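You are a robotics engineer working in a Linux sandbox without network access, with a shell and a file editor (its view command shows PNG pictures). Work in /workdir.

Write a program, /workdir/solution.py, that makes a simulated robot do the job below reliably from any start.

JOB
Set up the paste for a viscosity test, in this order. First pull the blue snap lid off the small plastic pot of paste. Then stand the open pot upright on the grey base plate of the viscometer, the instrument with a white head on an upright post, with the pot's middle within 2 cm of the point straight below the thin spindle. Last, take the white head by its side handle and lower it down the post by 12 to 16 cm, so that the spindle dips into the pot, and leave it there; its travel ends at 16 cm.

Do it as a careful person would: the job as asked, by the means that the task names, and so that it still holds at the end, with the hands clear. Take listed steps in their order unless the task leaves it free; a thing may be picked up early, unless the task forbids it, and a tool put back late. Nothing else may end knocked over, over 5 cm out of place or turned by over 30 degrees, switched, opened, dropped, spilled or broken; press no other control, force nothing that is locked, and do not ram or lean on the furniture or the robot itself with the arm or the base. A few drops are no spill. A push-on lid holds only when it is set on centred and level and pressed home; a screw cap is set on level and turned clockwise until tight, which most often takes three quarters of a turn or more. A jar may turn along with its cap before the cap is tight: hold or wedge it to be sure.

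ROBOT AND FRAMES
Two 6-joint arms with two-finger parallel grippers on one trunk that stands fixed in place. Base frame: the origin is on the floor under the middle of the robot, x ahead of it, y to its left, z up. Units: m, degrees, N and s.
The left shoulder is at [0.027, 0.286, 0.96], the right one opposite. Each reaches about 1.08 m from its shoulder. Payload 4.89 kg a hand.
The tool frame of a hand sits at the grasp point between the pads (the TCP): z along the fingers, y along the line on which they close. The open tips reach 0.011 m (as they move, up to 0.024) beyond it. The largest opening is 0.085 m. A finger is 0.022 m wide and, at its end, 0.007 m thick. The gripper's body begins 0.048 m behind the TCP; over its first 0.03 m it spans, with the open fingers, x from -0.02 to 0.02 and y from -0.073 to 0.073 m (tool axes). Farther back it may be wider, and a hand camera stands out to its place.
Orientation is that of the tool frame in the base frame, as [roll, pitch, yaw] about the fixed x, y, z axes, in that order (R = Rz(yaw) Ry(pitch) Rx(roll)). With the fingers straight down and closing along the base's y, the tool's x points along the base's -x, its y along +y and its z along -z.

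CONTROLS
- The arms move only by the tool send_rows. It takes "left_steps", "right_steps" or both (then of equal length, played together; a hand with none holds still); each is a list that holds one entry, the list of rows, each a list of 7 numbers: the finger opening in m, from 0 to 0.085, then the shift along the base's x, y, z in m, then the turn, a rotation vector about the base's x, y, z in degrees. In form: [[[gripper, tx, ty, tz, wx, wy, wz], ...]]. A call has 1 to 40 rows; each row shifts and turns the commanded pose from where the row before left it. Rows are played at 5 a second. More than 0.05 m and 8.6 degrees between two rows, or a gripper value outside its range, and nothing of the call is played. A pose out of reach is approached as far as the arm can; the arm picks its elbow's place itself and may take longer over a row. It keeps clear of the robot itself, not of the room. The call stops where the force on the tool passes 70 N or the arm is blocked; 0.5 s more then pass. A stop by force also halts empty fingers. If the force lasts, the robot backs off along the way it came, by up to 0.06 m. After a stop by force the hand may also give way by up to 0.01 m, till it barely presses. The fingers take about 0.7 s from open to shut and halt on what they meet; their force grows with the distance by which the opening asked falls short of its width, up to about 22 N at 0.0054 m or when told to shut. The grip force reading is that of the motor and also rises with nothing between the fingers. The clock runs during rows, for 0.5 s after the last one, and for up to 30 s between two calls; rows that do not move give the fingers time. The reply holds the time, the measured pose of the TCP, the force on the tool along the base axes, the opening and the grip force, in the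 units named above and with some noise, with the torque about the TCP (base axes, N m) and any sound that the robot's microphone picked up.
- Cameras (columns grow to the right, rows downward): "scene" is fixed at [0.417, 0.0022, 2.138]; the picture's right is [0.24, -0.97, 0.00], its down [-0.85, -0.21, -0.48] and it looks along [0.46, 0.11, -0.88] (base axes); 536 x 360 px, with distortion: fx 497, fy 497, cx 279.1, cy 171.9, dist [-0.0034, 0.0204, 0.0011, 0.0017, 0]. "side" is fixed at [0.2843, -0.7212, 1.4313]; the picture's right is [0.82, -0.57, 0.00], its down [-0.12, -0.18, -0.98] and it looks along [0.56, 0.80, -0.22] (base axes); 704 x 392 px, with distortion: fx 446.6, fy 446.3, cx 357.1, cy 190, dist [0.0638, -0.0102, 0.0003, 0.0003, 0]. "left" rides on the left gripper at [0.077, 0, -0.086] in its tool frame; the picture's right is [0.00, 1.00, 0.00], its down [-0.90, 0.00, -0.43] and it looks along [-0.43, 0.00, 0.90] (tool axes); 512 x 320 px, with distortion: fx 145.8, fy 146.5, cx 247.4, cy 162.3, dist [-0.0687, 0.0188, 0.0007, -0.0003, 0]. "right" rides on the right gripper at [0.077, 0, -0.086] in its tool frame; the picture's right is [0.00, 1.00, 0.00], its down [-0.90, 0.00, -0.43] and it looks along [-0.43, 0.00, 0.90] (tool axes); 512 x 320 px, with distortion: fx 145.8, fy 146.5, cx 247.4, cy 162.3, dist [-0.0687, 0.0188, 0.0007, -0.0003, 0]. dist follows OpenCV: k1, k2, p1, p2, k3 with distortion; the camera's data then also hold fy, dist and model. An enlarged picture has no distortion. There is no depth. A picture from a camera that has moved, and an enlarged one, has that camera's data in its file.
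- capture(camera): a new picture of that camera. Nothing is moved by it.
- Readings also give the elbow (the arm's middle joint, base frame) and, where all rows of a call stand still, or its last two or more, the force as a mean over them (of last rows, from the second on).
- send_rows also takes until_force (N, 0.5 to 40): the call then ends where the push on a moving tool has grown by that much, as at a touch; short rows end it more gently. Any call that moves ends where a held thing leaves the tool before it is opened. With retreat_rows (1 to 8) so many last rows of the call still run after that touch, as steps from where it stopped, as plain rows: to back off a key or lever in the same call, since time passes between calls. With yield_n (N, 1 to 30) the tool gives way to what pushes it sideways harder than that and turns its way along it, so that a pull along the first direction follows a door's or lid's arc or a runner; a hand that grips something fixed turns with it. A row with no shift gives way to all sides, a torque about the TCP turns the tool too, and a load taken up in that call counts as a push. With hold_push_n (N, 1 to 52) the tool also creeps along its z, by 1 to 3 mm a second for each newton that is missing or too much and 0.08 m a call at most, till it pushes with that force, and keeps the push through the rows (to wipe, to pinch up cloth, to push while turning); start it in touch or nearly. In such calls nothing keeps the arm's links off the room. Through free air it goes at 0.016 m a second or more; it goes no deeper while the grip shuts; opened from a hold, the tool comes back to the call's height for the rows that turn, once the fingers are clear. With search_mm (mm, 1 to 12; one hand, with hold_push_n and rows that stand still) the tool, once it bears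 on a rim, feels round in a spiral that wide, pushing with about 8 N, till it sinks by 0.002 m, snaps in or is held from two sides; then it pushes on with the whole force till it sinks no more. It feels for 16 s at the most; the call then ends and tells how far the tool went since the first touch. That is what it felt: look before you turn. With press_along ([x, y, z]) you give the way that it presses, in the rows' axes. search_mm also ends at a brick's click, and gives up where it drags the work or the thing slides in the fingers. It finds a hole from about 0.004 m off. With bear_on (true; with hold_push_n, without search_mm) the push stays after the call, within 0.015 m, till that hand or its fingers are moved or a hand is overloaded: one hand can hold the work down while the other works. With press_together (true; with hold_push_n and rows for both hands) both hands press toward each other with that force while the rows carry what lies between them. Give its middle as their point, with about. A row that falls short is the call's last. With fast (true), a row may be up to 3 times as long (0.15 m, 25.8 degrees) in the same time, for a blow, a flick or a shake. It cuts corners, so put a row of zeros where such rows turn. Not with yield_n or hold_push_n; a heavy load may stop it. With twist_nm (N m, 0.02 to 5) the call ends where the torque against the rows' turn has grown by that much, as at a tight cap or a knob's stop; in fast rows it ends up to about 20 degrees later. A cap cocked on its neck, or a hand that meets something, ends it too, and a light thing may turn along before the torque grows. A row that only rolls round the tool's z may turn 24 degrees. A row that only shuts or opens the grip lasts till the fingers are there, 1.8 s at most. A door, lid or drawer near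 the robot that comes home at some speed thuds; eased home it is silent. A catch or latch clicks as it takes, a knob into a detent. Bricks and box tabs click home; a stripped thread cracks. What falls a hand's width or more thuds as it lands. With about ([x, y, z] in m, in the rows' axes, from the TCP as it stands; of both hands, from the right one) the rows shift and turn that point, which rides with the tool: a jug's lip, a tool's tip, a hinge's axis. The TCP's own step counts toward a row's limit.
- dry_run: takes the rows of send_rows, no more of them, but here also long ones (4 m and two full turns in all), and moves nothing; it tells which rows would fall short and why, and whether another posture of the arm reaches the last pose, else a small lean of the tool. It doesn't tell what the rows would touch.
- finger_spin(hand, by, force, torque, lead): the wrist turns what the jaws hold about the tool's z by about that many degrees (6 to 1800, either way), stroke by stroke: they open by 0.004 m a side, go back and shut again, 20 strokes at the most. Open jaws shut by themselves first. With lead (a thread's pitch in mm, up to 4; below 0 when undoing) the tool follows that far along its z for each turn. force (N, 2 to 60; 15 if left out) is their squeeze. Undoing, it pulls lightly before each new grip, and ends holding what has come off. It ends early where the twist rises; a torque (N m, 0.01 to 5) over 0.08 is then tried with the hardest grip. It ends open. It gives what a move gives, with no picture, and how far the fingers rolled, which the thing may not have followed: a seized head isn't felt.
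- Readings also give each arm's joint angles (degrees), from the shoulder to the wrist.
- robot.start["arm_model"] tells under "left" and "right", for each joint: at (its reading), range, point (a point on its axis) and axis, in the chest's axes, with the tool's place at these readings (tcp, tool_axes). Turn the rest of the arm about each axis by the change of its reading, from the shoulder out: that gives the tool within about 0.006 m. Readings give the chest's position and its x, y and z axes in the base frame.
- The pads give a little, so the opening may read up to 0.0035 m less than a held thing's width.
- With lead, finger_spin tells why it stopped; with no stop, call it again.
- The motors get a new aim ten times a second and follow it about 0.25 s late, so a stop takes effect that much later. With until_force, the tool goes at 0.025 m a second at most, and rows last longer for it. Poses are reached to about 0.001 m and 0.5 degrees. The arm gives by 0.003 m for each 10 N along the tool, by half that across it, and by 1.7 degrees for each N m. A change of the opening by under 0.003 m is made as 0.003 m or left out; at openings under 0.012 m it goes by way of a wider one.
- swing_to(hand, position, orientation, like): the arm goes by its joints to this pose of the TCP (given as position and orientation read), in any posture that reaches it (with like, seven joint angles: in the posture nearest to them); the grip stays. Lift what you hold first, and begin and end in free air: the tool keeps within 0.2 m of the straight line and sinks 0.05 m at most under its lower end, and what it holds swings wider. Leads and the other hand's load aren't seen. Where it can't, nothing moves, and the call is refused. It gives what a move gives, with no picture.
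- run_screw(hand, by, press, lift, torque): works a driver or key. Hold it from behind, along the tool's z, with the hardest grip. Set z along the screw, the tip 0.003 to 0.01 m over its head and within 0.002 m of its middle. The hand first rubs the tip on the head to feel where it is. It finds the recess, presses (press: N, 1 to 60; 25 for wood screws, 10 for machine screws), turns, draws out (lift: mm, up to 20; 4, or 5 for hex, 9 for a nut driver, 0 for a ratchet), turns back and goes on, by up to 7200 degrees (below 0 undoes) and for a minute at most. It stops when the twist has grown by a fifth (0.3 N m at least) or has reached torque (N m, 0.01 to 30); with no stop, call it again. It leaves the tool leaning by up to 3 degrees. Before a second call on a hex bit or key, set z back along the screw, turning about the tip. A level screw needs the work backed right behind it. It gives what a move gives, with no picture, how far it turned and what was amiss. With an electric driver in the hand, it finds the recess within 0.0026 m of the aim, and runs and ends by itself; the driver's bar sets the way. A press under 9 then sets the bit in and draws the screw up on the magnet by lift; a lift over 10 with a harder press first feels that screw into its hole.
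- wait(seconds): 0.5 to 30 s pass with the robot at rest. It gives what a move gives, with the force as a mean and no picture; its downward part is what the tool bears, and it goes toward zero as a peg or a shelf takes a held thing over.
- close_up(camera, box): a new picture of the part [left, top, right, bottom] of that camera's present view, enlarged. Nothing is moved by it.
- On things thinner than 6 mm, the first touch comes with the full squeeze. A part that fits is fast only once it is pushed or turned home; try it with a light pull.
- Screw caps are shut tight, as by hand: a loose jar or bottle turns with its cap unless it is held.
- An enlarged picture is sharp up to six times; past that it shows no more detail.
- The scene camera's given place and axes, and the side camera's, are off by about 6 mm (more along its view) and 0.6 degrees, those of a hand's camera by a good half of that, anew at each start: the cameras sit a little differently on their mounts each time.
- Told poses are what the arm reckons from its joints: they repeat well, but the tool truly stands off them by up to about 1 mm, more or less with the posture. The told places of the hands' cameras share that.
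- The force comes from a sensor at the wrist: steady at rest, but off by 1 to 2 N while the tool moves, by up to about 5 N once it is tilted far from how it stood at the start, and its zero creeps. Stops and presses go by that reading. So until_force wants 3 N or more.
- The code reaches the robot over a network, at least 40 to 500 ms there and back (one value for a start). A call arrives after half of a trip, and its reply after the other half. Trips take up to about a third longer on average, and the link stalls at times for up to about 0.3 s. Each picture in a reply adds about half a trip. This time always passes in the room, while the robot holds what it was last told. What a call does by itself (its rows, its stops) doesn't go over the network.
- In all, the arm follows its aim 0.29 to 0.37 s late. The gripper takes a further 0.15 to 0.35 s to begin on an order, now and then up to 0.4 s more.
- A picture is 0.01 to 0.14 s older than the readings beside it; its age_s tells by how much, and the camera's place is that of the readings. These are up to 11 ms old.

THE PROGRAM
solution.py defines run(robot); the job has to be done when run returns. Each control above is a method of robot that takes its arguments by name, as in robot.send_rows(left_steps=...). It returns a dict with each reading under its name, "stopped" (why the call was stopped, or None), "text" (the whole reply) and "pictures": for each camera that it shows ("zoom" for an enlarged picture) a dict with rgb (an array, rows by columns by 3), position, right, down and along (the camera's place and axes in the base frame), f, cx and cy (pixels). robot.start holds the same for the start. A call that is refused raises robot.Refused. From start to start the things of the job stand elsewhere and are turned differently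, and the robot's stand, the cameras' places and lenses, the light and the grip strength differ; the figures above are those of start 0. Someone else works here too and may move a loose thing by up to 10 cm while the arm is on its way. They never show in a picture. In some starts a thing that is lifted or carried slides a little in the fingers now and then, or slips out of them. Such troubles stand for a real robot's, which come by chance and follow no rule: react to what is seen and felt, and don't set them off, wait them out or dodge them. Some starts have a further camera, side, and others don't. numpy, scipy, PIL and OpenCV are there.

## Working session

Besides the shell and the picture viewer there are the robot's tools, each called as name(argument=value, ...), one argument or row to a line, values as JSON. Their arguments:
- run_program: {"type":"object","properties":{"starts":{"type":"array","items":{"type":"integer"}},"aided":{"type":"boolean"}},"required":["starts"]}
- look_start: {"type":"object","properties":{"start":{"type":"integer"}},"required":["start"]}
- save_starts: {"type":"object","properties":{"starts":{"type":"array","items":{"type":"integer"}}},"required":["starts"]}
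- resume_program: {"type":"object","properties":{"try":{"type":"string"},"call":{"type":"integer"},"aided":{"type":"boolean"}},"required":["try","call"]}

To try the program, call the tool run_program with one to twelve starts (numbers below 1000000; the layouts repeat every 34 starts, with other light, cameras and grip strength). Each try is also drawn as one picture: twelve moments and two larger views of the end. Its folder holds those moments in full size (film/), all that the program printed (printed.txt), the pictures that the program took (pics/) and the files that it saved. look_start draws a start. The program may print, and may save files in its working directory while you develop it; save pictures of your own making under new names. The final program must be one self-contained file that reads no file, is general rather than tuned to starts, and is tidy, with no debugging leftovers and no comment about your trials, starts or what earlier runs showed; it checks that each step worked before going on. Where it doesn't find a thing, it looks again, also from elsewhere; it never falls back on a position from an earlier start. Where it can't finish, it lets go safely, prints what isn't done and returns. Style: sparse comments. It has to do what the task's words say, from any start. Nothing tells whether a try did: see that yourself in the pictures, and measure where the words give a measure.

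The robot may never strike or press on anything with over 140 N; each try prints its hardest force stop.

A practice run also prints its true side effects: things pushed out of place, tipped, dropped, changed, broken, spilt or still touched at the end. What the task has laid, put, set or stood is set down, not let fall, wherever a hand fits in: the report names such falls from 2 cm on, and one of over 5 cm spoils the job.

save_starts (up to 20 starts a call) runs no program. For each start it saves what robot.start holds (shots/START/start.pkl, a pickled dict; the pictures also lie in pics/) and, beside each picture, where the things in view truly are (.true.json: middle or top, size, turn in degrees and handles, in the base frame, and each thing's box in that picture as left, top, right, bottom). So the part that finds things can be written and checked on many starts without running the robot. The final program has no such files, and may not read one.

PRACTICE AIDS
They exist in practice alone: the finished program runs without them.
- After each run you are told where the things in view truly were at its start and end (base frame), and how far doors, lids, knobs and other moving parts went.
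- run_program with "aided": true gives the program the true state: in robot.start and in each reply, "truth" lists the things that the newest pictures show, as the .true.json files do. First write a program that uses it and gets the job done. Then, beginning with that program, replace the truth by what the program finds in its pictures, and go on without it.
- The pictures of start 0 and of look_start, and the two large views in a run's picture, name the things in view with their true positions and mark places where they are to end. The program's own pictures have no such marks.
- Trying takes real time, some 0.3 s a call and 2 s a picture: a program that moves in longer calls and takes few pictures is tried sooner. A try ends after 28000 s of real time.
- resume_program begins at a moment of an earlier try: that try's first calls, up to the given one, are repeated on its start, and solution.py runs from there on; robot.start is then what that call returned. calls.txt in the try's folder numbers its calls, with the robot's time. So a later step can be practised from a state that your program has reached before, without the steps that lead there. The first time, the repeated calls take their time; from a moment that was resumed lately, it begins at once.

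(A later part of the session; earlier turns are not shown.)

run_program(
  starts=[25,6],
  aided=true,
)

```text
start 25: the program ran to its end; ended at 138 s after 78 calls; force stops 0; side effects: none; picture: runs/007_start25/film.png
truly, at the start (base frame, m): mixing cup middle [1.049, 0.288, 0.873], turned 159.0 degrees; viscometer base top [0.95, -0.1, 0.846], turned -90.0 degrees; viscometer head middle [0.969, -0.101, 1.282], slid to 0.0 (shut 0.0, open 0.16)
truly, at the end (base frame, m): mixing cup middle [0.951, -0.1, 0.889], turned 68.0 degrees; viscometer base top [0.95, -0.1, 0.846], turned -90.0 degrees; viscometer head middle [0.969, -0.101, 1.138], slid to 0.1444 (shut 0.0, open 0.16); viscometer start button middle [0.868, -0.122, 1.126], slid to -0.0 (shut 0.0, open 0.003); viscometer power button middle [0.868, -0.078, 1.126], slid to -0.0 (shut 0.0, open 0.003); viscometer spindle middle [0.95, -0.1, 0.913], turned to 0.0 degrees (shut 0.0, open 360.0); lid middle [0.74, 0.198, 0.835], turned 101.0 degrees; viscometer speed dial middle [1.08, -0.16, 0.857], turned to 0.0 degrees (shut 0.0, open 160.0); viscometer cord middle [1.148, -0.337, 0.838]
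truly, parts that move: viscometer head slides from 0 (shut) to 160 (open) mm: 0 at the start, 0 to 144.4 on the way, 144.4 at the end; viscometer start button slides from 0 (shut) to 3 (open) mm: -0 at the start, -0 to -0 on the way, -0 at the end; viscometer power button slides from 0 (shut) to 3 (open) mm: -0 at the start, -0 to -0 on the way, -0 at the end; viscometer spindle turns from 0 (shut) to 360 (open) degrees: 0 at the start, 0 to 0 on the way, 0 at the end; third electrical bench drawer slides from 0 (shut) to 360 (open) mm: 0 at the start, 0 to 0 on the way, 0 at the end; viscometer speed dial turns from 0 (shut) to 160 (open) degrees: 0 at the start, 0 to 0 on the way, 0 at the end
Done: the pot stands under the spindle and the head is 14.5 cm down.
calls 78 time 137.7

start 6: the program ran to its end; ended at 141 s after 75 calls; force stops 0; side effects: none; picture: runs/007_start6/film.png
truly, at the start (base frame, m): mixing cup middle [0.776, -0.034, 0.873], turned -24.0 degrees; viscometer base top [0.95, -0.05, 0.846], turned -90.0 degrees; viscometer head middle [0.969, -0.051, 1.282], slid to 0.0 (shut 0.0, open 0.16)
truly, at the end (base frame, m): mixing cup middle [0.95, -0.047, 0.889], turned -37.0 degrees; viscometer base top [0.95, -0.05, 0.846], turned -90.0 degrees; viscometer head middle [0.969, -0.051, 1.138], slid to 0.1438 (shut 0.0, open 0.16); viscometer start button middle [0.868, -0.072, 1.127], slid to -0.0 (shut 0.0, open 0.003); viscometer power button middle [0.868, -0.028, 1.127], slid to -0.0 (shut 0.0, open 0.003); viscometer spindle middle [0.95, -0.05, 0.914], turned to 0.0 degrees (shut 0.0, open 360.0); viscometer speed dial middle [1.08, -0.11, 0.857], turned to 0.0 degrees (shut 0.0, open 160.0);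 lid middle [0.735, 0.249, 0.835], turned -11.0 degrees; viscometer cord middle [1.148, -0.287, 0.838]
truly, parts that move: viscometer head slides from 0 (shut) to 160 (open) mm: 0 at the start, 0 to 143.8 on the way, 143.8 at the end; viscometer start button slides from 0 (shut) to 3 (open) mm: -0 at the start, -0 to -0 on the way, -0 at the end; viscometer power button slides from 0 (shut) to 3 (open) mm: -0 at the start, -0 to -0 on the way, -0 at the end; viscometer spindle turns from 0 (shut) to 360 (open) degrees: 0 at the start, 0 to 0 on the way, 0 at the end; third electrical bench drawer slides from 0 (shut) to 360 (open) mm: 0 at the start, 0 to 0 on the way, 0 at the end; viscometer speed dial turns from 0 (shut) to 160 (open) degrees: 0 at the start, 0 to 0 on the way, 0 at the end; fourth electrical bench drawer slides from 0 (shut) to 360 (open) mm: 0 at the start, 0 to 0 on the way, 0 at the end
Done: the pot stands under the spindle and the head is 14.4 cm down.
calls 75 time 140.4
```

```bash
cd /workdir && cat > dev/lg.sh <<'E'
#!/bin/bash
# usage: lg.sh run_dir [from] [to]
sed -e 's/array(//g; s/np.float[0-9]*(//g; s/take_lid_off>//; s/stopped in row [0-9]* ([a-z]* hand): //' /workdir/runs/$1/log.txt | sed -n "${2:-1},${3:-999}p" | cut -c1-${W:-215}
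E
chmod +x dev/lg.sh; dev/lg.sh 007_start25 19; echo; dev/lg.sh 007_start6 19 | grep -v -e 'close_up' -e 'find_lids'
```

```text
       find_lids -> [[1.0476, 0.287 , 0.9189]), [1.0487, 0.2878, 0.9179]), [1.0507, 0.2892, 0.9161])]
16 t24.2 fetch>take l [1.015, 0.2594, 0.9636] F [0.3, -0.1, -0.3] g 0.0851 cup=[1.049, 0.288, 0.873]/0 lid=[1.049, 0.288, 0.914]/0  
17 take>see_closed_pot>look close_up left cup=[1.049, 0.288, 0.873]/0 lid=[1.049, 0.288, 0.914]/0
       find_lids -> [[1.0483, 0.2876, 0.9187]), [1.049 , 0.2883, 0.9181]), [1.0506, 0.2897, 0.9168])]
18 t28.3 fetch>take l [1.0483, 0.2878, 0.9083] F [0.3, -0.3, 0.0] g 0.0851 cup=[1.049, 0.288, 0.873]/0 lid=[1.049, 0.288, 0.914]/0  
19 t30.4 take>grip>fingers l [1.0482, 0.2877, 0.9087] F [0.0, -0.1, 1.1] g 0.0776 cup=[1.049, 0.288, 0.873]/0 lid=[1.049, 0.288, 0.914]/0  
20 t32.9 fetch>carry l [0.9592, 0.2226, 0.9231] F [0.2, -0.1, 0.8] g 0.0771 cup=[0.967, 0.225, 0.873]/1 lid=[0.966, 0.225, 0.915]/1  
21 carry>pot_in_hand>look capture left cup=[0.967, 0.225, 0.873]/1 lid=[0.966, 0.225, 0.915]/1
       fit_pot -> ([0.9629, 0.2241, 0.8331]), [ 0., -0., -0.]), 0.7753260460041619))
22 t35.9 fetch>carry l [0.87, 0.1583, 0.9334] F [0.2, 0.5, -1.0] g 0.0771 cup=[0.878, 0.158, 0.883]/1 lid=[0.877, 0.159, 0.925]/1  
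23 carry>pot_in_hand>look capture left cup=[0.878, 0.158, 0.883]/1 lid=[0.877, 0.159, 0.925]/1
       fit_pot -> ([0.8732, 0.1585, 0.8434]), [-0.0011,  0.02  , -0.    ]), 0.7645596410694776))
24 t39.0 fetch>carry l [0.7803, 0.0946, 0.9343] F [0.0, 1.1, -0.5] g 0.0771 cup=[0.788, 0.092, 0.884]/1 lid=[0.787, 0.092, 0.926]/1  
25 carry>pot_in_hand>look capture left cup=[0.788, 0.092, 0.884]/1 lid=[0.788, 0.092, 0.926]/1
       fit_pot -> ([0.7868, 0.0927, 0.8426]), [-0.0335, -0.1152, -0.0005]), 0.689434550098661))
26 t41.6 fetch>carry l [0.7149, 0.0506, 0.9357] F [0.2, 0.8, -0.3] g 0.0771 cup=[0.721, 0.046, 0.886]/1 lid=[0.721, 0.047, 0.927]/1  
27 carry>pot_in_hand>look capture left cup=[0.721, 0.046, 0.886]/1 lid=[0.721, 0.047, 0.927]/1
       fit_pot -> ([0.7217, 0.0468, 0.844 ]), [-0.0585, -0.1048,  0.0005]), 0.6206476198282735))
28 t44.1 fetch>carry>set_down l [0.7152, 0.0503, 0.9232] F [-0.1, 0.3, 1.7] g 0.0771 cup=[0.721, 0.046, 0.873]/1 lid=[0.722, 0.047, 0.915]/1 STOP the force on the tool changed by as much as was asked; the commanded 
29 t46.0 carry>release>fingers l [0.7152, 0.0503, 0.9233] F [-0.3, 0.2, 1.2] g 0.0851 cup=[0.721, 0.045, 0.873]/0 lid=[0.721, 0.045, 0.914]/0  
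30 t48.2 fetch>carry>release l [0.6565, 0.0834, 1.0103] F [-0.1, 0.5, 0.5] g 0.0851 cup=[0.721, 0.045, 0.873]/0 lid=[0.721, 0.045, 0.914]/0  
31 fetch>see_closed_pot>look close_up left cup=[0.721, 0.045, 0.873]/0 lid=[0.721, 0.045, 0.914]/0
       find_lids -> [[0.7201, 0.0465, 0.9192]), [0.7209, 0.0461, 0.9186]), [0.7225, 0.0451, 0.9172])]
32 t52.3 pull_lid l [0.7192, 0.0474, 1.0414] F [0.1, 0.2, -0.4] g 0.0851 cup=[0.721, 0.045, 0.873]/0 lid=[0.721, 0.045, 0.914]/0  
33 t55.7 pull_lid>rest>swing r [0.5502, -0.3498, 1.1493] F [-1.7, -0.1, 1.1] g 0.0851 cup=[0.721, 0.045, 0.873]/0 lid=[0.721, 0.045, 0.914]/0  
34 t58.9 pull_lid>take r [0.609, -0.0643, 0.9049] F [-2.1, -0.7, 0.3] g 0.0851 cup=[0.721, 0.045, 0.873]/0 lid=[0.721, 0.045, 0.914]/0  
35 take>see_closed_pot>look close_up right cup=[0.721, 0.045, 0.873]/0 lid=[0.721, 0.045, 0.914]/0
       find_lids -> [[0.7206, 0.0459, 0.9182]), [0.7216, 0.047 , 0.9176]), [0.7238, 0.0491, 0.9162])]
36 t60.7 pull_lid>take r [0.6651, -0.0088, 0.8863] F [-1.7, -0.4, 0.5] g 0.0851 cup=[0.721, 0.045, 0.873]/0 lid=[0.721, 0.045, 0.914]/0  
37 take>see_closed_pot>look close_up right cup=[0.721, 0.045, 0.873]/0 lid=[0.721, 0.045, 0.914]/0
       find_lids -> [[0.721 , 0.0464, 0.9184]), [0.7215, 0.0469, 0.9181]), [0.723 , 0.0482, 0.9169])]
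38 t65.3 pull_lid>take r [0.7208, 0.0456, 0.8702] F [-1.6, -1.2, 0.9] g 0.0851 cup=[0.721, 0.045, 0.873]/0 lid=[0.721, 0.045, 0.914]/0  
39 t67.4 take>grip>fingers r [0.7208, 0.0455, 0.8703] F [-2.4, -0.6, 1.0] g 0.068 cup=[0.721, 0.046, 0.873]/0 lid=[0.721, 0.046, 0.914]/0  
40 t68.9 pull_lid>take l [0.721, 0.0465, 0.9611] F [0.3, -0.1, -0.3] g 0.0851 cup=[0.721, 0.046, 0.873]/0 lid=[0.721, 0.046, 0.914]/0  
41 take>see_closed_pot>look close_up left cup=[0.721, 0.046, 0.873]/0 lid=[0.721, 0.046, 0.914]/0
       find_lids -> [[0.7223, 0.0463, 0.9203]), [0.7221, 0.046 , 0.9198]), [0.7216, 0.0455, 0.9187])]
42 t71.9 pull_lid>take l [0.7228, 0.0457, 0.918] F [0.4, 0.4, -0.1] g 0.0851 cup=[0.721, 0.046, 0.873]/0 lid=[0.721, 0.046, 0.914]/0  
43 t74.0 take>grip>fingers l [0.7226, 0.0459, 0.9184] F [-1.2, 1.6, 1.1] g 0.0781 cup=[0.721, 0.045, 0.873]/0 lid=[0.721, 0.045, 0.914]/0  
44 t76.6 pull_lid>lay_lid_aside l [0.7224, 0.0459, 0.9457] F [0.2, 0.0, -1.0] g 0.0781 cup=[0.721, 0.046, 0.873]/0 lid=[0.721, 0.045, 0.942]/0  ['heard: pop']
45 t78.5 pull_lid>lay_lid_aside l [0.741, 0.1997, 0.9461] F [-0.1, -0.1, -0.8] g 0.0781 cup=[0.721, 0.046, 0.873]/0 lid=[0.74, 0.199, 0.942]/0  
46 t80.2 pull_lid>lay_lid_aside>set_down l [0.7407, 0.1996, 0.859] F [0.4, 0.2, -0.3] g 0.0771 cup=[0.721, 0.046, 0.873]/0 lid=[0.74, 0.199, 0.847]/6  
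47 t81.9 pull_lid>lay_lid_aside>set_down l [0.7408, 0.1995, 0.8504] F [-0.1, 0.6, 0.2] g 0.0771 cup=[0.721, 0.046, 0.873]/0 lid=[0.74, 0.199, 0.839]/6 STOP the force on the tool changed by as much as was asked; the 
48 t83.6 lay_lid_aside>release>fingers l [0.7408, 0.1995, 0.8504] F [0.2, 0.4, -0.2] g 0.0851 cup=[0.721, 0.046, 0.873]/0 lid=[0.74, 0.198, 0.835]/0  
49 t85.2 pull_lid>lay_lid_aside>release l [0.7408, 0.1994, 0.8802] F [0.2, 0.3, -0.7] g 0.0851 cup=[0.721, 0.046, 0.873]/0 lid=[0.74, 0.198, 0.835]/0  
50 t87.1 pull_lid>lay_lid_aside l [0.7406, 0.1996, 1.0406] F [0.1, 0.0, -0.7] g 0.0851 cup=[0.721, 0.046, 0.873]/0 lid=[0.74, 0.198, 0.835]/0  
51 pull_lid>see_closed_pot>look close_up right cup=[0.721, 0.046, 0.873]/0 lid=[0.74, 0.198, 0.835]/0
       find_lids -> []
52 pull_lid>see_closed_pot>look capture right cup=[0.721, 0.046, 0.873]/0 lid=[0.74, 0.198, 0.835]/0
       find_lids -> []
53 t91.2 stand_pot>go_watching l [0.6803, 0.1486, 1.2003] F [0.1, 0.6, 1.0] g 0.0851 cup=[0.721, 0.046, 0.873]/0 lid=[0.74, 0.198, 0.835]/0  
54 t93.9 stand_pot>carry r [0.8136, -0.0133, 0.9001] F [-2.1, -0.1, -0.4] g 0.068 cup=[0.814, -0.013, 0.902]/0 lid=[0.74, 0.198, 0.835]/0  
55 carry>pot_in_hand>look capture right cup=[0.814, -0.013, 0.902]/0 lid=[0.74, 0.198, 0.835]/0
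       fit_pot -> ([ 0.8151, -0.0123,  0.8611]), [ 0.0114, -0.0164, -0.0001]), 0.8000819613068365))
56 t97.0 stand_pot>carry r [0.9065, -0.0727, 0.8989] F [-1.8, -0.3, 0.1] g 0.068 cup=[0.906, -0.073, 0.901]/1 lid=[0.74, 0.198, 0.835]/0  
57 carry>pot_in_hand>look capture right cup=[0.907, -0.073, 0.901]/1 lid=[0.74, 0.198, 0.835]/0
       fit_pot -> ([ 0.9074, -0.0723,  0.8599]), [-0.,  0., -0.]), 0.7113143115715221))
58 t99.4 stand_pot>carry r [0.9504, -0.1006, 0.8989] F [-2.4, -1.0, -0.6] g 0.068 cup=[0.95, -0.1, 0.901]/0 lid=[0.74, 0.198, 0.835]/0  
59 carry>pot_in_hand>look capture right cup=[0.95, -0.1, 0.901]/0 lid=[0.74, 0.198, 0.835]/0
       fit_pot -> ([ 0.9521, -0.1   ,  0.8589]), [ 0.0068, -0.0188, -0.0001]), 0.7405819563771338))
60 t101.8 stand_pot>carry>set_down r [0.9506, -0.1, 0.8862] F [-2.4, -0.5, 1.0] g 0.068 cup=[0.951, -0.1, 0.889]/0 lid=[0.74, 0.198, 0.835]/0 STOP the force on the tool changed by as much as was asked; the commanded
61 t104.0 carry>release>fingers r [0.9506, -0.1, 0.8862] F [-2.1, -0.6, 0.4] g 0.0851 cup=[0.951, -0.1, 0.889]/0 lid=[0.74, 0.198, 0.835]/0  
62 t106.1 stand_pot>carry>release r [0.8488, -0.1371, 0.9086] F [-1.8, -0.7, 0.1] g 0.0851 cup=[0.951, -0.1, 0.889]/0 lid=[0.74, 0.198, 0.835]/0  
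63 find_open_pot>see_open_pot>look close_up right cup=[0.951, -0.1, 0.889]/0 lid=[0.74, 0.198, 0.835]/0
       fit_pot -> ([ 0.9491, -0.1   ,  0.8461]), [0., 0., 0.]), 0.7722086895726938))
       fit_pot -> ([ 0.9661, -0.097 ,  0.8301]), [0., 0., 0.]), 0.2917230378163491))
64 lower_head>see_open_pot>look close_up left cup=[0.951, -0.1, 0.889]/0 lid=[0.74, 0.198, 0.835]/0
       fit_pot -> ([ 0.9481, -0.098 ,  0.8461]), [0., 0., 0.]), 0.7996189687184085))
       fit_pot -> ([ 0.9681, -0.119 ,  0.8301]), [0., 0., 0.]), 0.47077133022690665))
65 lower_head>head_travel>look close_up left cup=[0.951, -0.1, 0.889]/0 lid=[0.74, 0.198, 0.835]/0
       travel -> 0.00041382361349384666
66 t108.6 lower_head r [0.7564, -0.17, 0.9792] F [-1.5, -0.3, 0.4] g 0.0851 cup=[0.951, -0.1, 0.889]/0 lid=[0.74, 0.198, 0.835]/0  
67 t111.5 lower_head>rest r [0.551, -0.3497, 1.15] F [-1.8, -0.2, 0.6] g 0.0851 cup=[0.951, -0.1, 0.889]/0 lid=[0.74, 0.198, 0.835]/0  
68 t114.9 lower_head>rest>swing r [0.4504, -0.4501, 1.2501] F [-0.4, 0.5, -0.8] g 0.0851 cup=[0.951, -0.1, 0.889]/0 lid=[0.74, 0.198, 0.835]/0  
69 t118.5 lower_head>take_handle r [0.8451, -0.3177, 1.3088] F [-1.6, 0.0, 0.4] g 0.0403 cup=[0.951, -0.1, 0.889]/0 lid=[0.74, 0.198, 0.835]/0  
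70 t120.4 lower_head>take_handle r [0.9573, -0.2214, 1.288] F [-1.7, -1.0, 0.4] g 0.0403 cup=[0.951, -0.1, 0.889]/0 lid=[0.74, 0.198, 0.835]/0  
71 t123.6 lower_head>take_handle r [0.9959, -0.1899, 1.2817] F [-1.8, -0.5, 0.7] g 0.0403 cup=[0.951, -0.1, 0.889]/0 lid=[0.74, 0.198, 0.835]/0  
72 t125.7 take_handle>grip>fingers r [0.9952, -0.1887, 1.2818] F [-4.0, 1.9, 0.2] g 0.0136 cup=[0.951, -0.1, 0.889]/0 lid=[0.74, 0.198, 0.835]/0  
73 pot_in_place>see_open_pot>look close_up left cup=[0.951, -0.1, 0.889]/0 lid=[0.74, 0.198, 0.835]/0
       fit_pot -> ([ 0.9481, -0.098 ,  0.8461]), [0., 0., 0.]), 0.7975317189241395))
       fit_pot -> ([ 0.9651, -0.116 ,  0.8301]), [0., 0., 0.]), 0.4693031668821465))
74 t133.0 lower_head r [0.995, -0.1888, 1.1375] F [-2.3, 2.9, 2.6] g 0.0136 cup=[0.951, -0.1, 0.889]/0 lid=[0.74, 0.198, 0.835]/0  
75 t135.4 lower_head>release>fingers r [0.995, -0.1887, 1.1373] F [-2.4, -0.4, -0.1] g 0.04 cup=[0.951, -0.1, 0.889]/0 lid=[0.74, 0.198, 0.835]/0  
76 t137.7 lower_head>release r [0.8902, -0.2802, 1.1537] F [-1.8, -0.2, 0.4] g 0.04 cup=[0.951, -0.1, 0.889]/0 lid=[0.74, 0.198, 0.835]/0  
77 lower_head>head_travel>look close_up left cup=[0.951, -0.1, 0.889]/0 lid=[0.74, 0.198, 0.835]/0
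       travel -> 0.14549289267929177
78 pot_in_place>see_open_pot>look close_up left cup=[0.951, -0.1, 0.889]/0 lid=[0.74, 0.198, 0.835]/0
       fit_pot -> ([ 0.9481, -0.098 ,  0.8461]), [0., 0., 0.]), 0.7631496502488488))
       fit_pot -> ([ 0.9651, -0.116 ,  0.8301]), [0., 0., 0.]), 0.4671161530456175))

16 t25.7 fetch>take l [0.7433, -0.0141, 0.9692] F [0.5, -2.2, -3.0] g 0.0853 cup=[0.776, -0.034, 0.873]/0 lid=[0.776, -0.034, 0.914]/0  
18 t30.1 fetch>take l [0.7757, -0.0318, 0.9077] F [0.1, -0.7, -3.0] g 0.0853 cup=[0.776, -0.034, 0.873]/0 lid=[0.776, -0.034, 0.914]/0  
19 t32.2 take>grip>fingers l [0.7755, -0.0319, 0.9082] F [0.3, -1.1, -3.0] g 0.0772 cup=[0.777, -0.033, 0.873]/0 lid=[0.777, -0.033, 0.914]/0  
20 t34.8 fetch>carry l [0.7319, 0.0698, 0.9205] F [0.6, -1.9, -4.7] g 0.0772 cup=[0.734, 0.069, 0.885]/0 lid=[0.733, 0.069, 0.927]/0  
21 carry>pot_in_hand>look capture left cup=[0.734, 0.069, 0.885]/0 lid=[0.733, 0.069, 0.927]/0
       fit_pot -> ([0.731 , 0.0703, 0.8437]), [-0.0457, -0.0889,  0.0003]), 0.6936114608354416))
22 t37.3 fetch>carry l [0.7185, 0.0981, 0.9188] F [0.4, -2.3, -4.3] g 0.0772 cup=[0.72, 0.098, 0.883]/0 lid=[0.72, 0.097, 0.925]/0  
23 carry>pot_in_hand>look capture left cup=[0.72, 0.098, 0.883]/0 lid=[0.72, 0.097, 0.925]/0
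       fit_pot -> ([0.7158, 0.0994, 0.8438]), [-0., -0., -0.]), 0.7054008694105574))
24 t39.8 fetch>carry>set_down l [0.7188, 0.0983, 0.9082] F [0.1, -0.9, -1.6] g 0.0772 cup=[0.721, 0.098, 0.873]/0 lid=[0.721, 0.097, 0.914]/0 STOP the force on the tool changed by as much as was asked; the commanded
25 t41.7 carry>release>fingers l [0.7188, 0.0983, 0.9082] F [0.4, -1.3, -2.8] g 0.0853 cup=[0.721, 0.098, 0.873]/0 lid=[0.721, 0.098, 0.914]/0  
26 t43.9 fetch>carry>release l [0.6699, 0.1223, 1.0039] F [0.2, -2.4, -2.9] g 0.0853 cup=[0.721, 0.098, 0.873]/0 lid=[0.721, 0.098, 0.914]/0  
28 t48.2 pull_lid l [0.7188, 0.0995, 1.0404] F [-0.4, 0.4, -0.2] g 0.0853 cup=[0.721, 0.098, 0.873]/0 lid=[0.721, 0.098, 0.914]/0  
29 t51.8 pull_lid>rest>swing r [0.5502, -0.3504, 1.1505] F [-2.0, 1.0, 1.8] g 0.0853 cup=[0.721, 0.098, 0.873]/0 lid=[0.721, 0.098, 0.914]/0  
30 t55.2 pull_lid>take r [0.6068, -0.0112, 0.9037] F [-1.8, 0.4, 1.2] g 0.0853 cup=[0.721, 0.098, 0.873]/0 lid=[0.721, 0.098, 0.914]/0  
32 t57.4 pull_lid>take r [0.6677, 0.0429, 0.8868] F [-2.4, 0.6, 1.6] g 0.0853 cup=[0.721, 0.098, 0.873]/0 lid=[0.721, 0.098, 0.914]/0  
34 t62.0 pull_lid>take r [0.7216, 0.0969, 0.8715] F [-2.5, 0.3, 1.1] g 0.0853 cup=[0.721, 0.098, 0.873]/0 lid=[0.721, 0.098, 0.914]/0  
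35 t64.3 take>grip>fingers r [0.7215, 0.0971, 0.8708] F [-2.4, 0.4, 2.2] g 0.0675 cup=[0.722, 0.097, 0.873]/0 lid=[0.722, 0.097, 0.914]/0  
36 t65.9 pull_lid>take l [0.7219, 0.0975, 0.9625] F [0.5, 1.0, 0.0] g 0.0853 cup=[0.722, 0.097, 0.873]/0 lid=[0.722, 0.097, 0.914]/0  
38 t69.3 pull_lid>take l [0.723, 0.0982, 0.9175] F [1.4, 0.1, 0.1] g 0.0853 cup=[0.722, 0.097, 0.873]/0 lid=[0.722, 0.097, 0.914]/0  
39 t71.3 take>grip>fingers l [0.7229, 0.0984, 0.9179] F [0.2, 0.9, 1.2] g 0.078 cup=[0.722, 0.097, 0.873]/0 lid=[0.722, 0.097, 0.914]/0  
40 t74.0 pull_lid>lay_lid_aside l [0.7226, 0.0985, 0.9461] F [1.3, 1.0, -0.5] g 0.078 cup=[0.722, 0.097, 0.873]/0 lid=[0.722, 0.097, 0.942]/0  ['heard: pop']
41 t76.0 pull_lid>lay_lid_aside l [0.7351, 0.2496, 0.9458] F [1.3, 0.3, 0.3] g 0.0772 cup=[0.722, 0.098, 0.873]/0 lid=[0.734, 0.249, 0.942]/0  
42 t77.8 pull_lid>lay_lid_aside>set_down l [0.7357, 0.25, 0.8571] F [0.4, 0.3, -0.2] g 0.0772 cup=[0.722, 0.097, 0.873]/0 lid=[0.735, 0.249, 0.854]/0  
43 t80.0 pull_lid>lay_lid_aside>set_down l [0.7358, 0.2498, 0.8441] F [1.1, 0.2, 0.5] g 0.0772 cup=[0.722, 0.097, 0.873]/0 lid=[0.735, 0.249, 0.841]/0 STOP the force on the tool changed by as much as was asked; the 
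44 t82.0 lay_lid_aside>release>fingers l [0.7358, 0.2498, 0.8441] F [0.8, 0.6, 0.1] g 0.0853 cup=[0.722, 0.097, 0.873]/0 lid=[0.735, 0.249, 0.835]/0  
45 t83.6 pull_lid>lay_lid_aside>release l [0.7355, 0.2499, 0.8742] F [1.2, 0.1, -0.7] g 0.0853 cup=[0.722, 0.097, 0.873]/0 lid=[0.735, 0.249, 0.835]/0  
46 t85.9 pull_lid>lay_lid_aside l [0.7354, 0.2499, 1.038] F [0.5, 0.0, -0.1] g 0.0853 cup=[0.722, 0.098, 0.873]/0 lid=[0.735, 0.249, 0.835]/0  
48 pull_lid>see_closed_pot>look capture right cup=[0.722, 0.098, 0.873]/0 lid=[0.735, 0.249, 0.835]/0
49 t90.4 stand_pot>go_watching l [0.6752, 0.1991, 1.1991] F [-0.3, -3.8, -5.6] g 0.0853 cup=[0.722, 0.097, 0.873]/0 lid=[0.735, 0.249, 0.835]/0  
50 t93.2 stand_pot>carry r [0.815, 0.0383, 0.9005] F [-2.6, 1.1, 0.7] g 0.0675 cup=[0.815, 0.039, 0.902]/0 lid=[0.735, 0.249, 0.835]/0  
51 carry>pot_in_hand>look capture right cup=[0.815, 0.039, 0.902]/0 lid=[0.735, 0.249, 0.835]/0
       fit_pot -> ([0.8144, 0.0378, 0.8615]), [-0.0117,  0.0162,  0.0001]), 0.6900879189694873))
52 t96.5 stand_pot>carry r [0.9078, -0.0196, 0.8976] F [-1.9, 1.1, 0.6] g 0.0673 cup=[0.907, -0.02, 0.899]/0 lid=[0.735, 0.249, 0.835]/0  
53 carry>pot_in_hand>look capture right cup=[0.907, -0.02, 0.899]/0 lid=[0.735, 0.249, 0.835]/0
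       fit_pot -> ([ 0.9069, -0.0201,  0.8576]), [-0.,  0., -0.]), 0.6655501077509967))
54 t99.2 stand_pot>carry r [0.9507, -0.047, 0.8977] F [-2.4, 1.5, 0.8] g 0.0673 cup=[0.95, -0.047, 0.899]/0 lid=[0.735, 0.249, 0.835]/0  
55 carry>pot_in_hand>look capture right cup=[0.95, -0.047, 0.899]/0 lid=[0.735, 0.249, 0.835]/0
       fit_pot -> ([ 0.9498, -0.0474,  0.8577]), [-0.,  0., -0.]), 0.6703297560701134))
56 t101.9 stand_pot>carry>set_down r [0.9509, -0.0467, 0.8868] F [-1.9, 0.9, 2.4] g 0.0673 cup=[0.95, -0.047, 0.889]/0 lid=[0.735, 0.249, 0.835]/0 STOP the force on the tool changed by as much as was asked; the comm
57 t104.1 carry>release>fingers r [0.9509, -0.0467, 0.8868] F [-1.8, 0.6, 1.8] g 0.0853 cup=[0.95, -0.047, 0.889]/0 lid=[0.735, 0.249, 0.835]/0  
58 t106.4 stand_pot>carry>release r [0.8521, -0.0889, 0.9096] F [-1.8, 1.3, 1.8] g 0.0853 cup=[0.95, -0.047, 0.889]/0 lid=[0.735, 0.249, 0.835]/0  
       fit_pot -> ([ 0.9548, -0.0444,  0.8441]), [0., 0., 0.]), 0.41647642258236))
       fit_pot -> ([ 0.9608, -0.0414,  0.8281]), [0., 0., 0.]), 0.23586734670039106))
       fit_pot -> ([ 0.9538, -0.0454,  0.8441]), [0., 0., 0.]), 0.6095221276300599))
       fit_pot -> ([ 1.0078, -0.0254,  0.8281]), [0., 0., 0.]), 0.35262006724162376))
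       fit_pot -> ([ 0.9468, -0.0424,  0.8441]), [0., 0., 0.]), 0.7754292947951359))
       fit_pot -> ([ 0.9618, -0.0554,  0.8281]), [0., 0., 0.]), 0.5034048245598709))
       travel -> 0.0006509567051473653
63 t110.2 lower_head r [0.7615, -0.1265, 0.981] F [-2.1, 1.1, 1.5] g 0.0853 cup=[0.95, -0.047, 0.889]/0 lid=[0.735, 0.249, 0.835]/0  
64 t113.2 lower_head>rest r [0.5502, -0.3496, 1.1504] F [-1.4, 0.9, 2.0] g 0.0853 cup=[0.95, -0.047, 0.889]/0 lid=[0.735, 0.249, 0.835]/0  
65 t116.8 lower_head>rest>swing r [0.4501, -0.4499, 1.2497] F [-0.5, 0.4, 0.9] g 0.0853 cup=[0.95, -0.047, 0.889]/0 lid=[0.735, 0.249, 0.835]/0  
66 t120.4 lower_head>take_handle r [0.8462, -0.2659, 1.3077] F [-2.3, 0.6, 1.5] g 0.0405 cup=[0.95, -0.047, 0.889]/0 lid=[0.735, 0.249, 0.835]/0  
67 t122.5 lower_head>take_handle r [0.9574, -0.1686, 1.286] F [-2.2, 0.8, 1.2] g 0.0405 cup=[0.95, -0.047, 0.889]/0 lid=[0.735, 0.249, 0.835]/0  
68 t125.7 lower_head>take_handle r [0.9951, -0.1365, 1.2788] F [-2.2, 0.7, 1.8] g 0.0405 cup=[0.95, -0.047, 0.889]/0 lid=[0.735, 0.249, 0.835]/0  
69 t127.9 take_handle>grip>fingers r [0.9965, -0.1381, 1.2789] F [1.8, -0.6, 3.4] g 0.0135 cup=[0.95, -0.047, 0.889]/0 lid=[0.735, 0.249, 0.835]/0  
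       fit_pot -> ([ 0.9468, -0.0424,  0.8441]), [0., 0., 0.]), 0.7601870575665707))
       fit_pot -> ([ 0.9618, -0.0554,  0.8281]), [0., 0., 0.]), 0.49783783266402426))
71 t135.5 lower_head r [0.9964, -0.1381, 1.1352] F [1.8, -0.5, 5.7] g 0.0135 cup=[0.95, -0.047, 0.889]/0 lid=[0.735, 0.249, 0.835]/0  
72 t138.0 lower_head>release>fingers r [0.9964, -0.1381, 1.1351] F [-2.3, 0.9, 1.9] g 0.0405 cup=[0.95, -0.047, 0.889]/0 lid=[0.735, 0.249, 0.835]/0  
73 t140.4 lower_head>release r [0.8904, -0.2277, 1.1517] F [-1.8, 1.4, 1.4] g 0.0405 cup=[0.95, -0.047, 0.889]/0 lid=[0.735, 0.249, 0.835]/0  
       travel -> 0.14441956865665606
       fit_pot -> ([ 0.9468, -0.0424,  0.8441]), [0., 0., 0.]), 0.7484262427774259))
       fit_pot -> ([ 0.9608, -0.0554,  0.8281]), [0., 0., 0.]), 0.5017034391837966))
```

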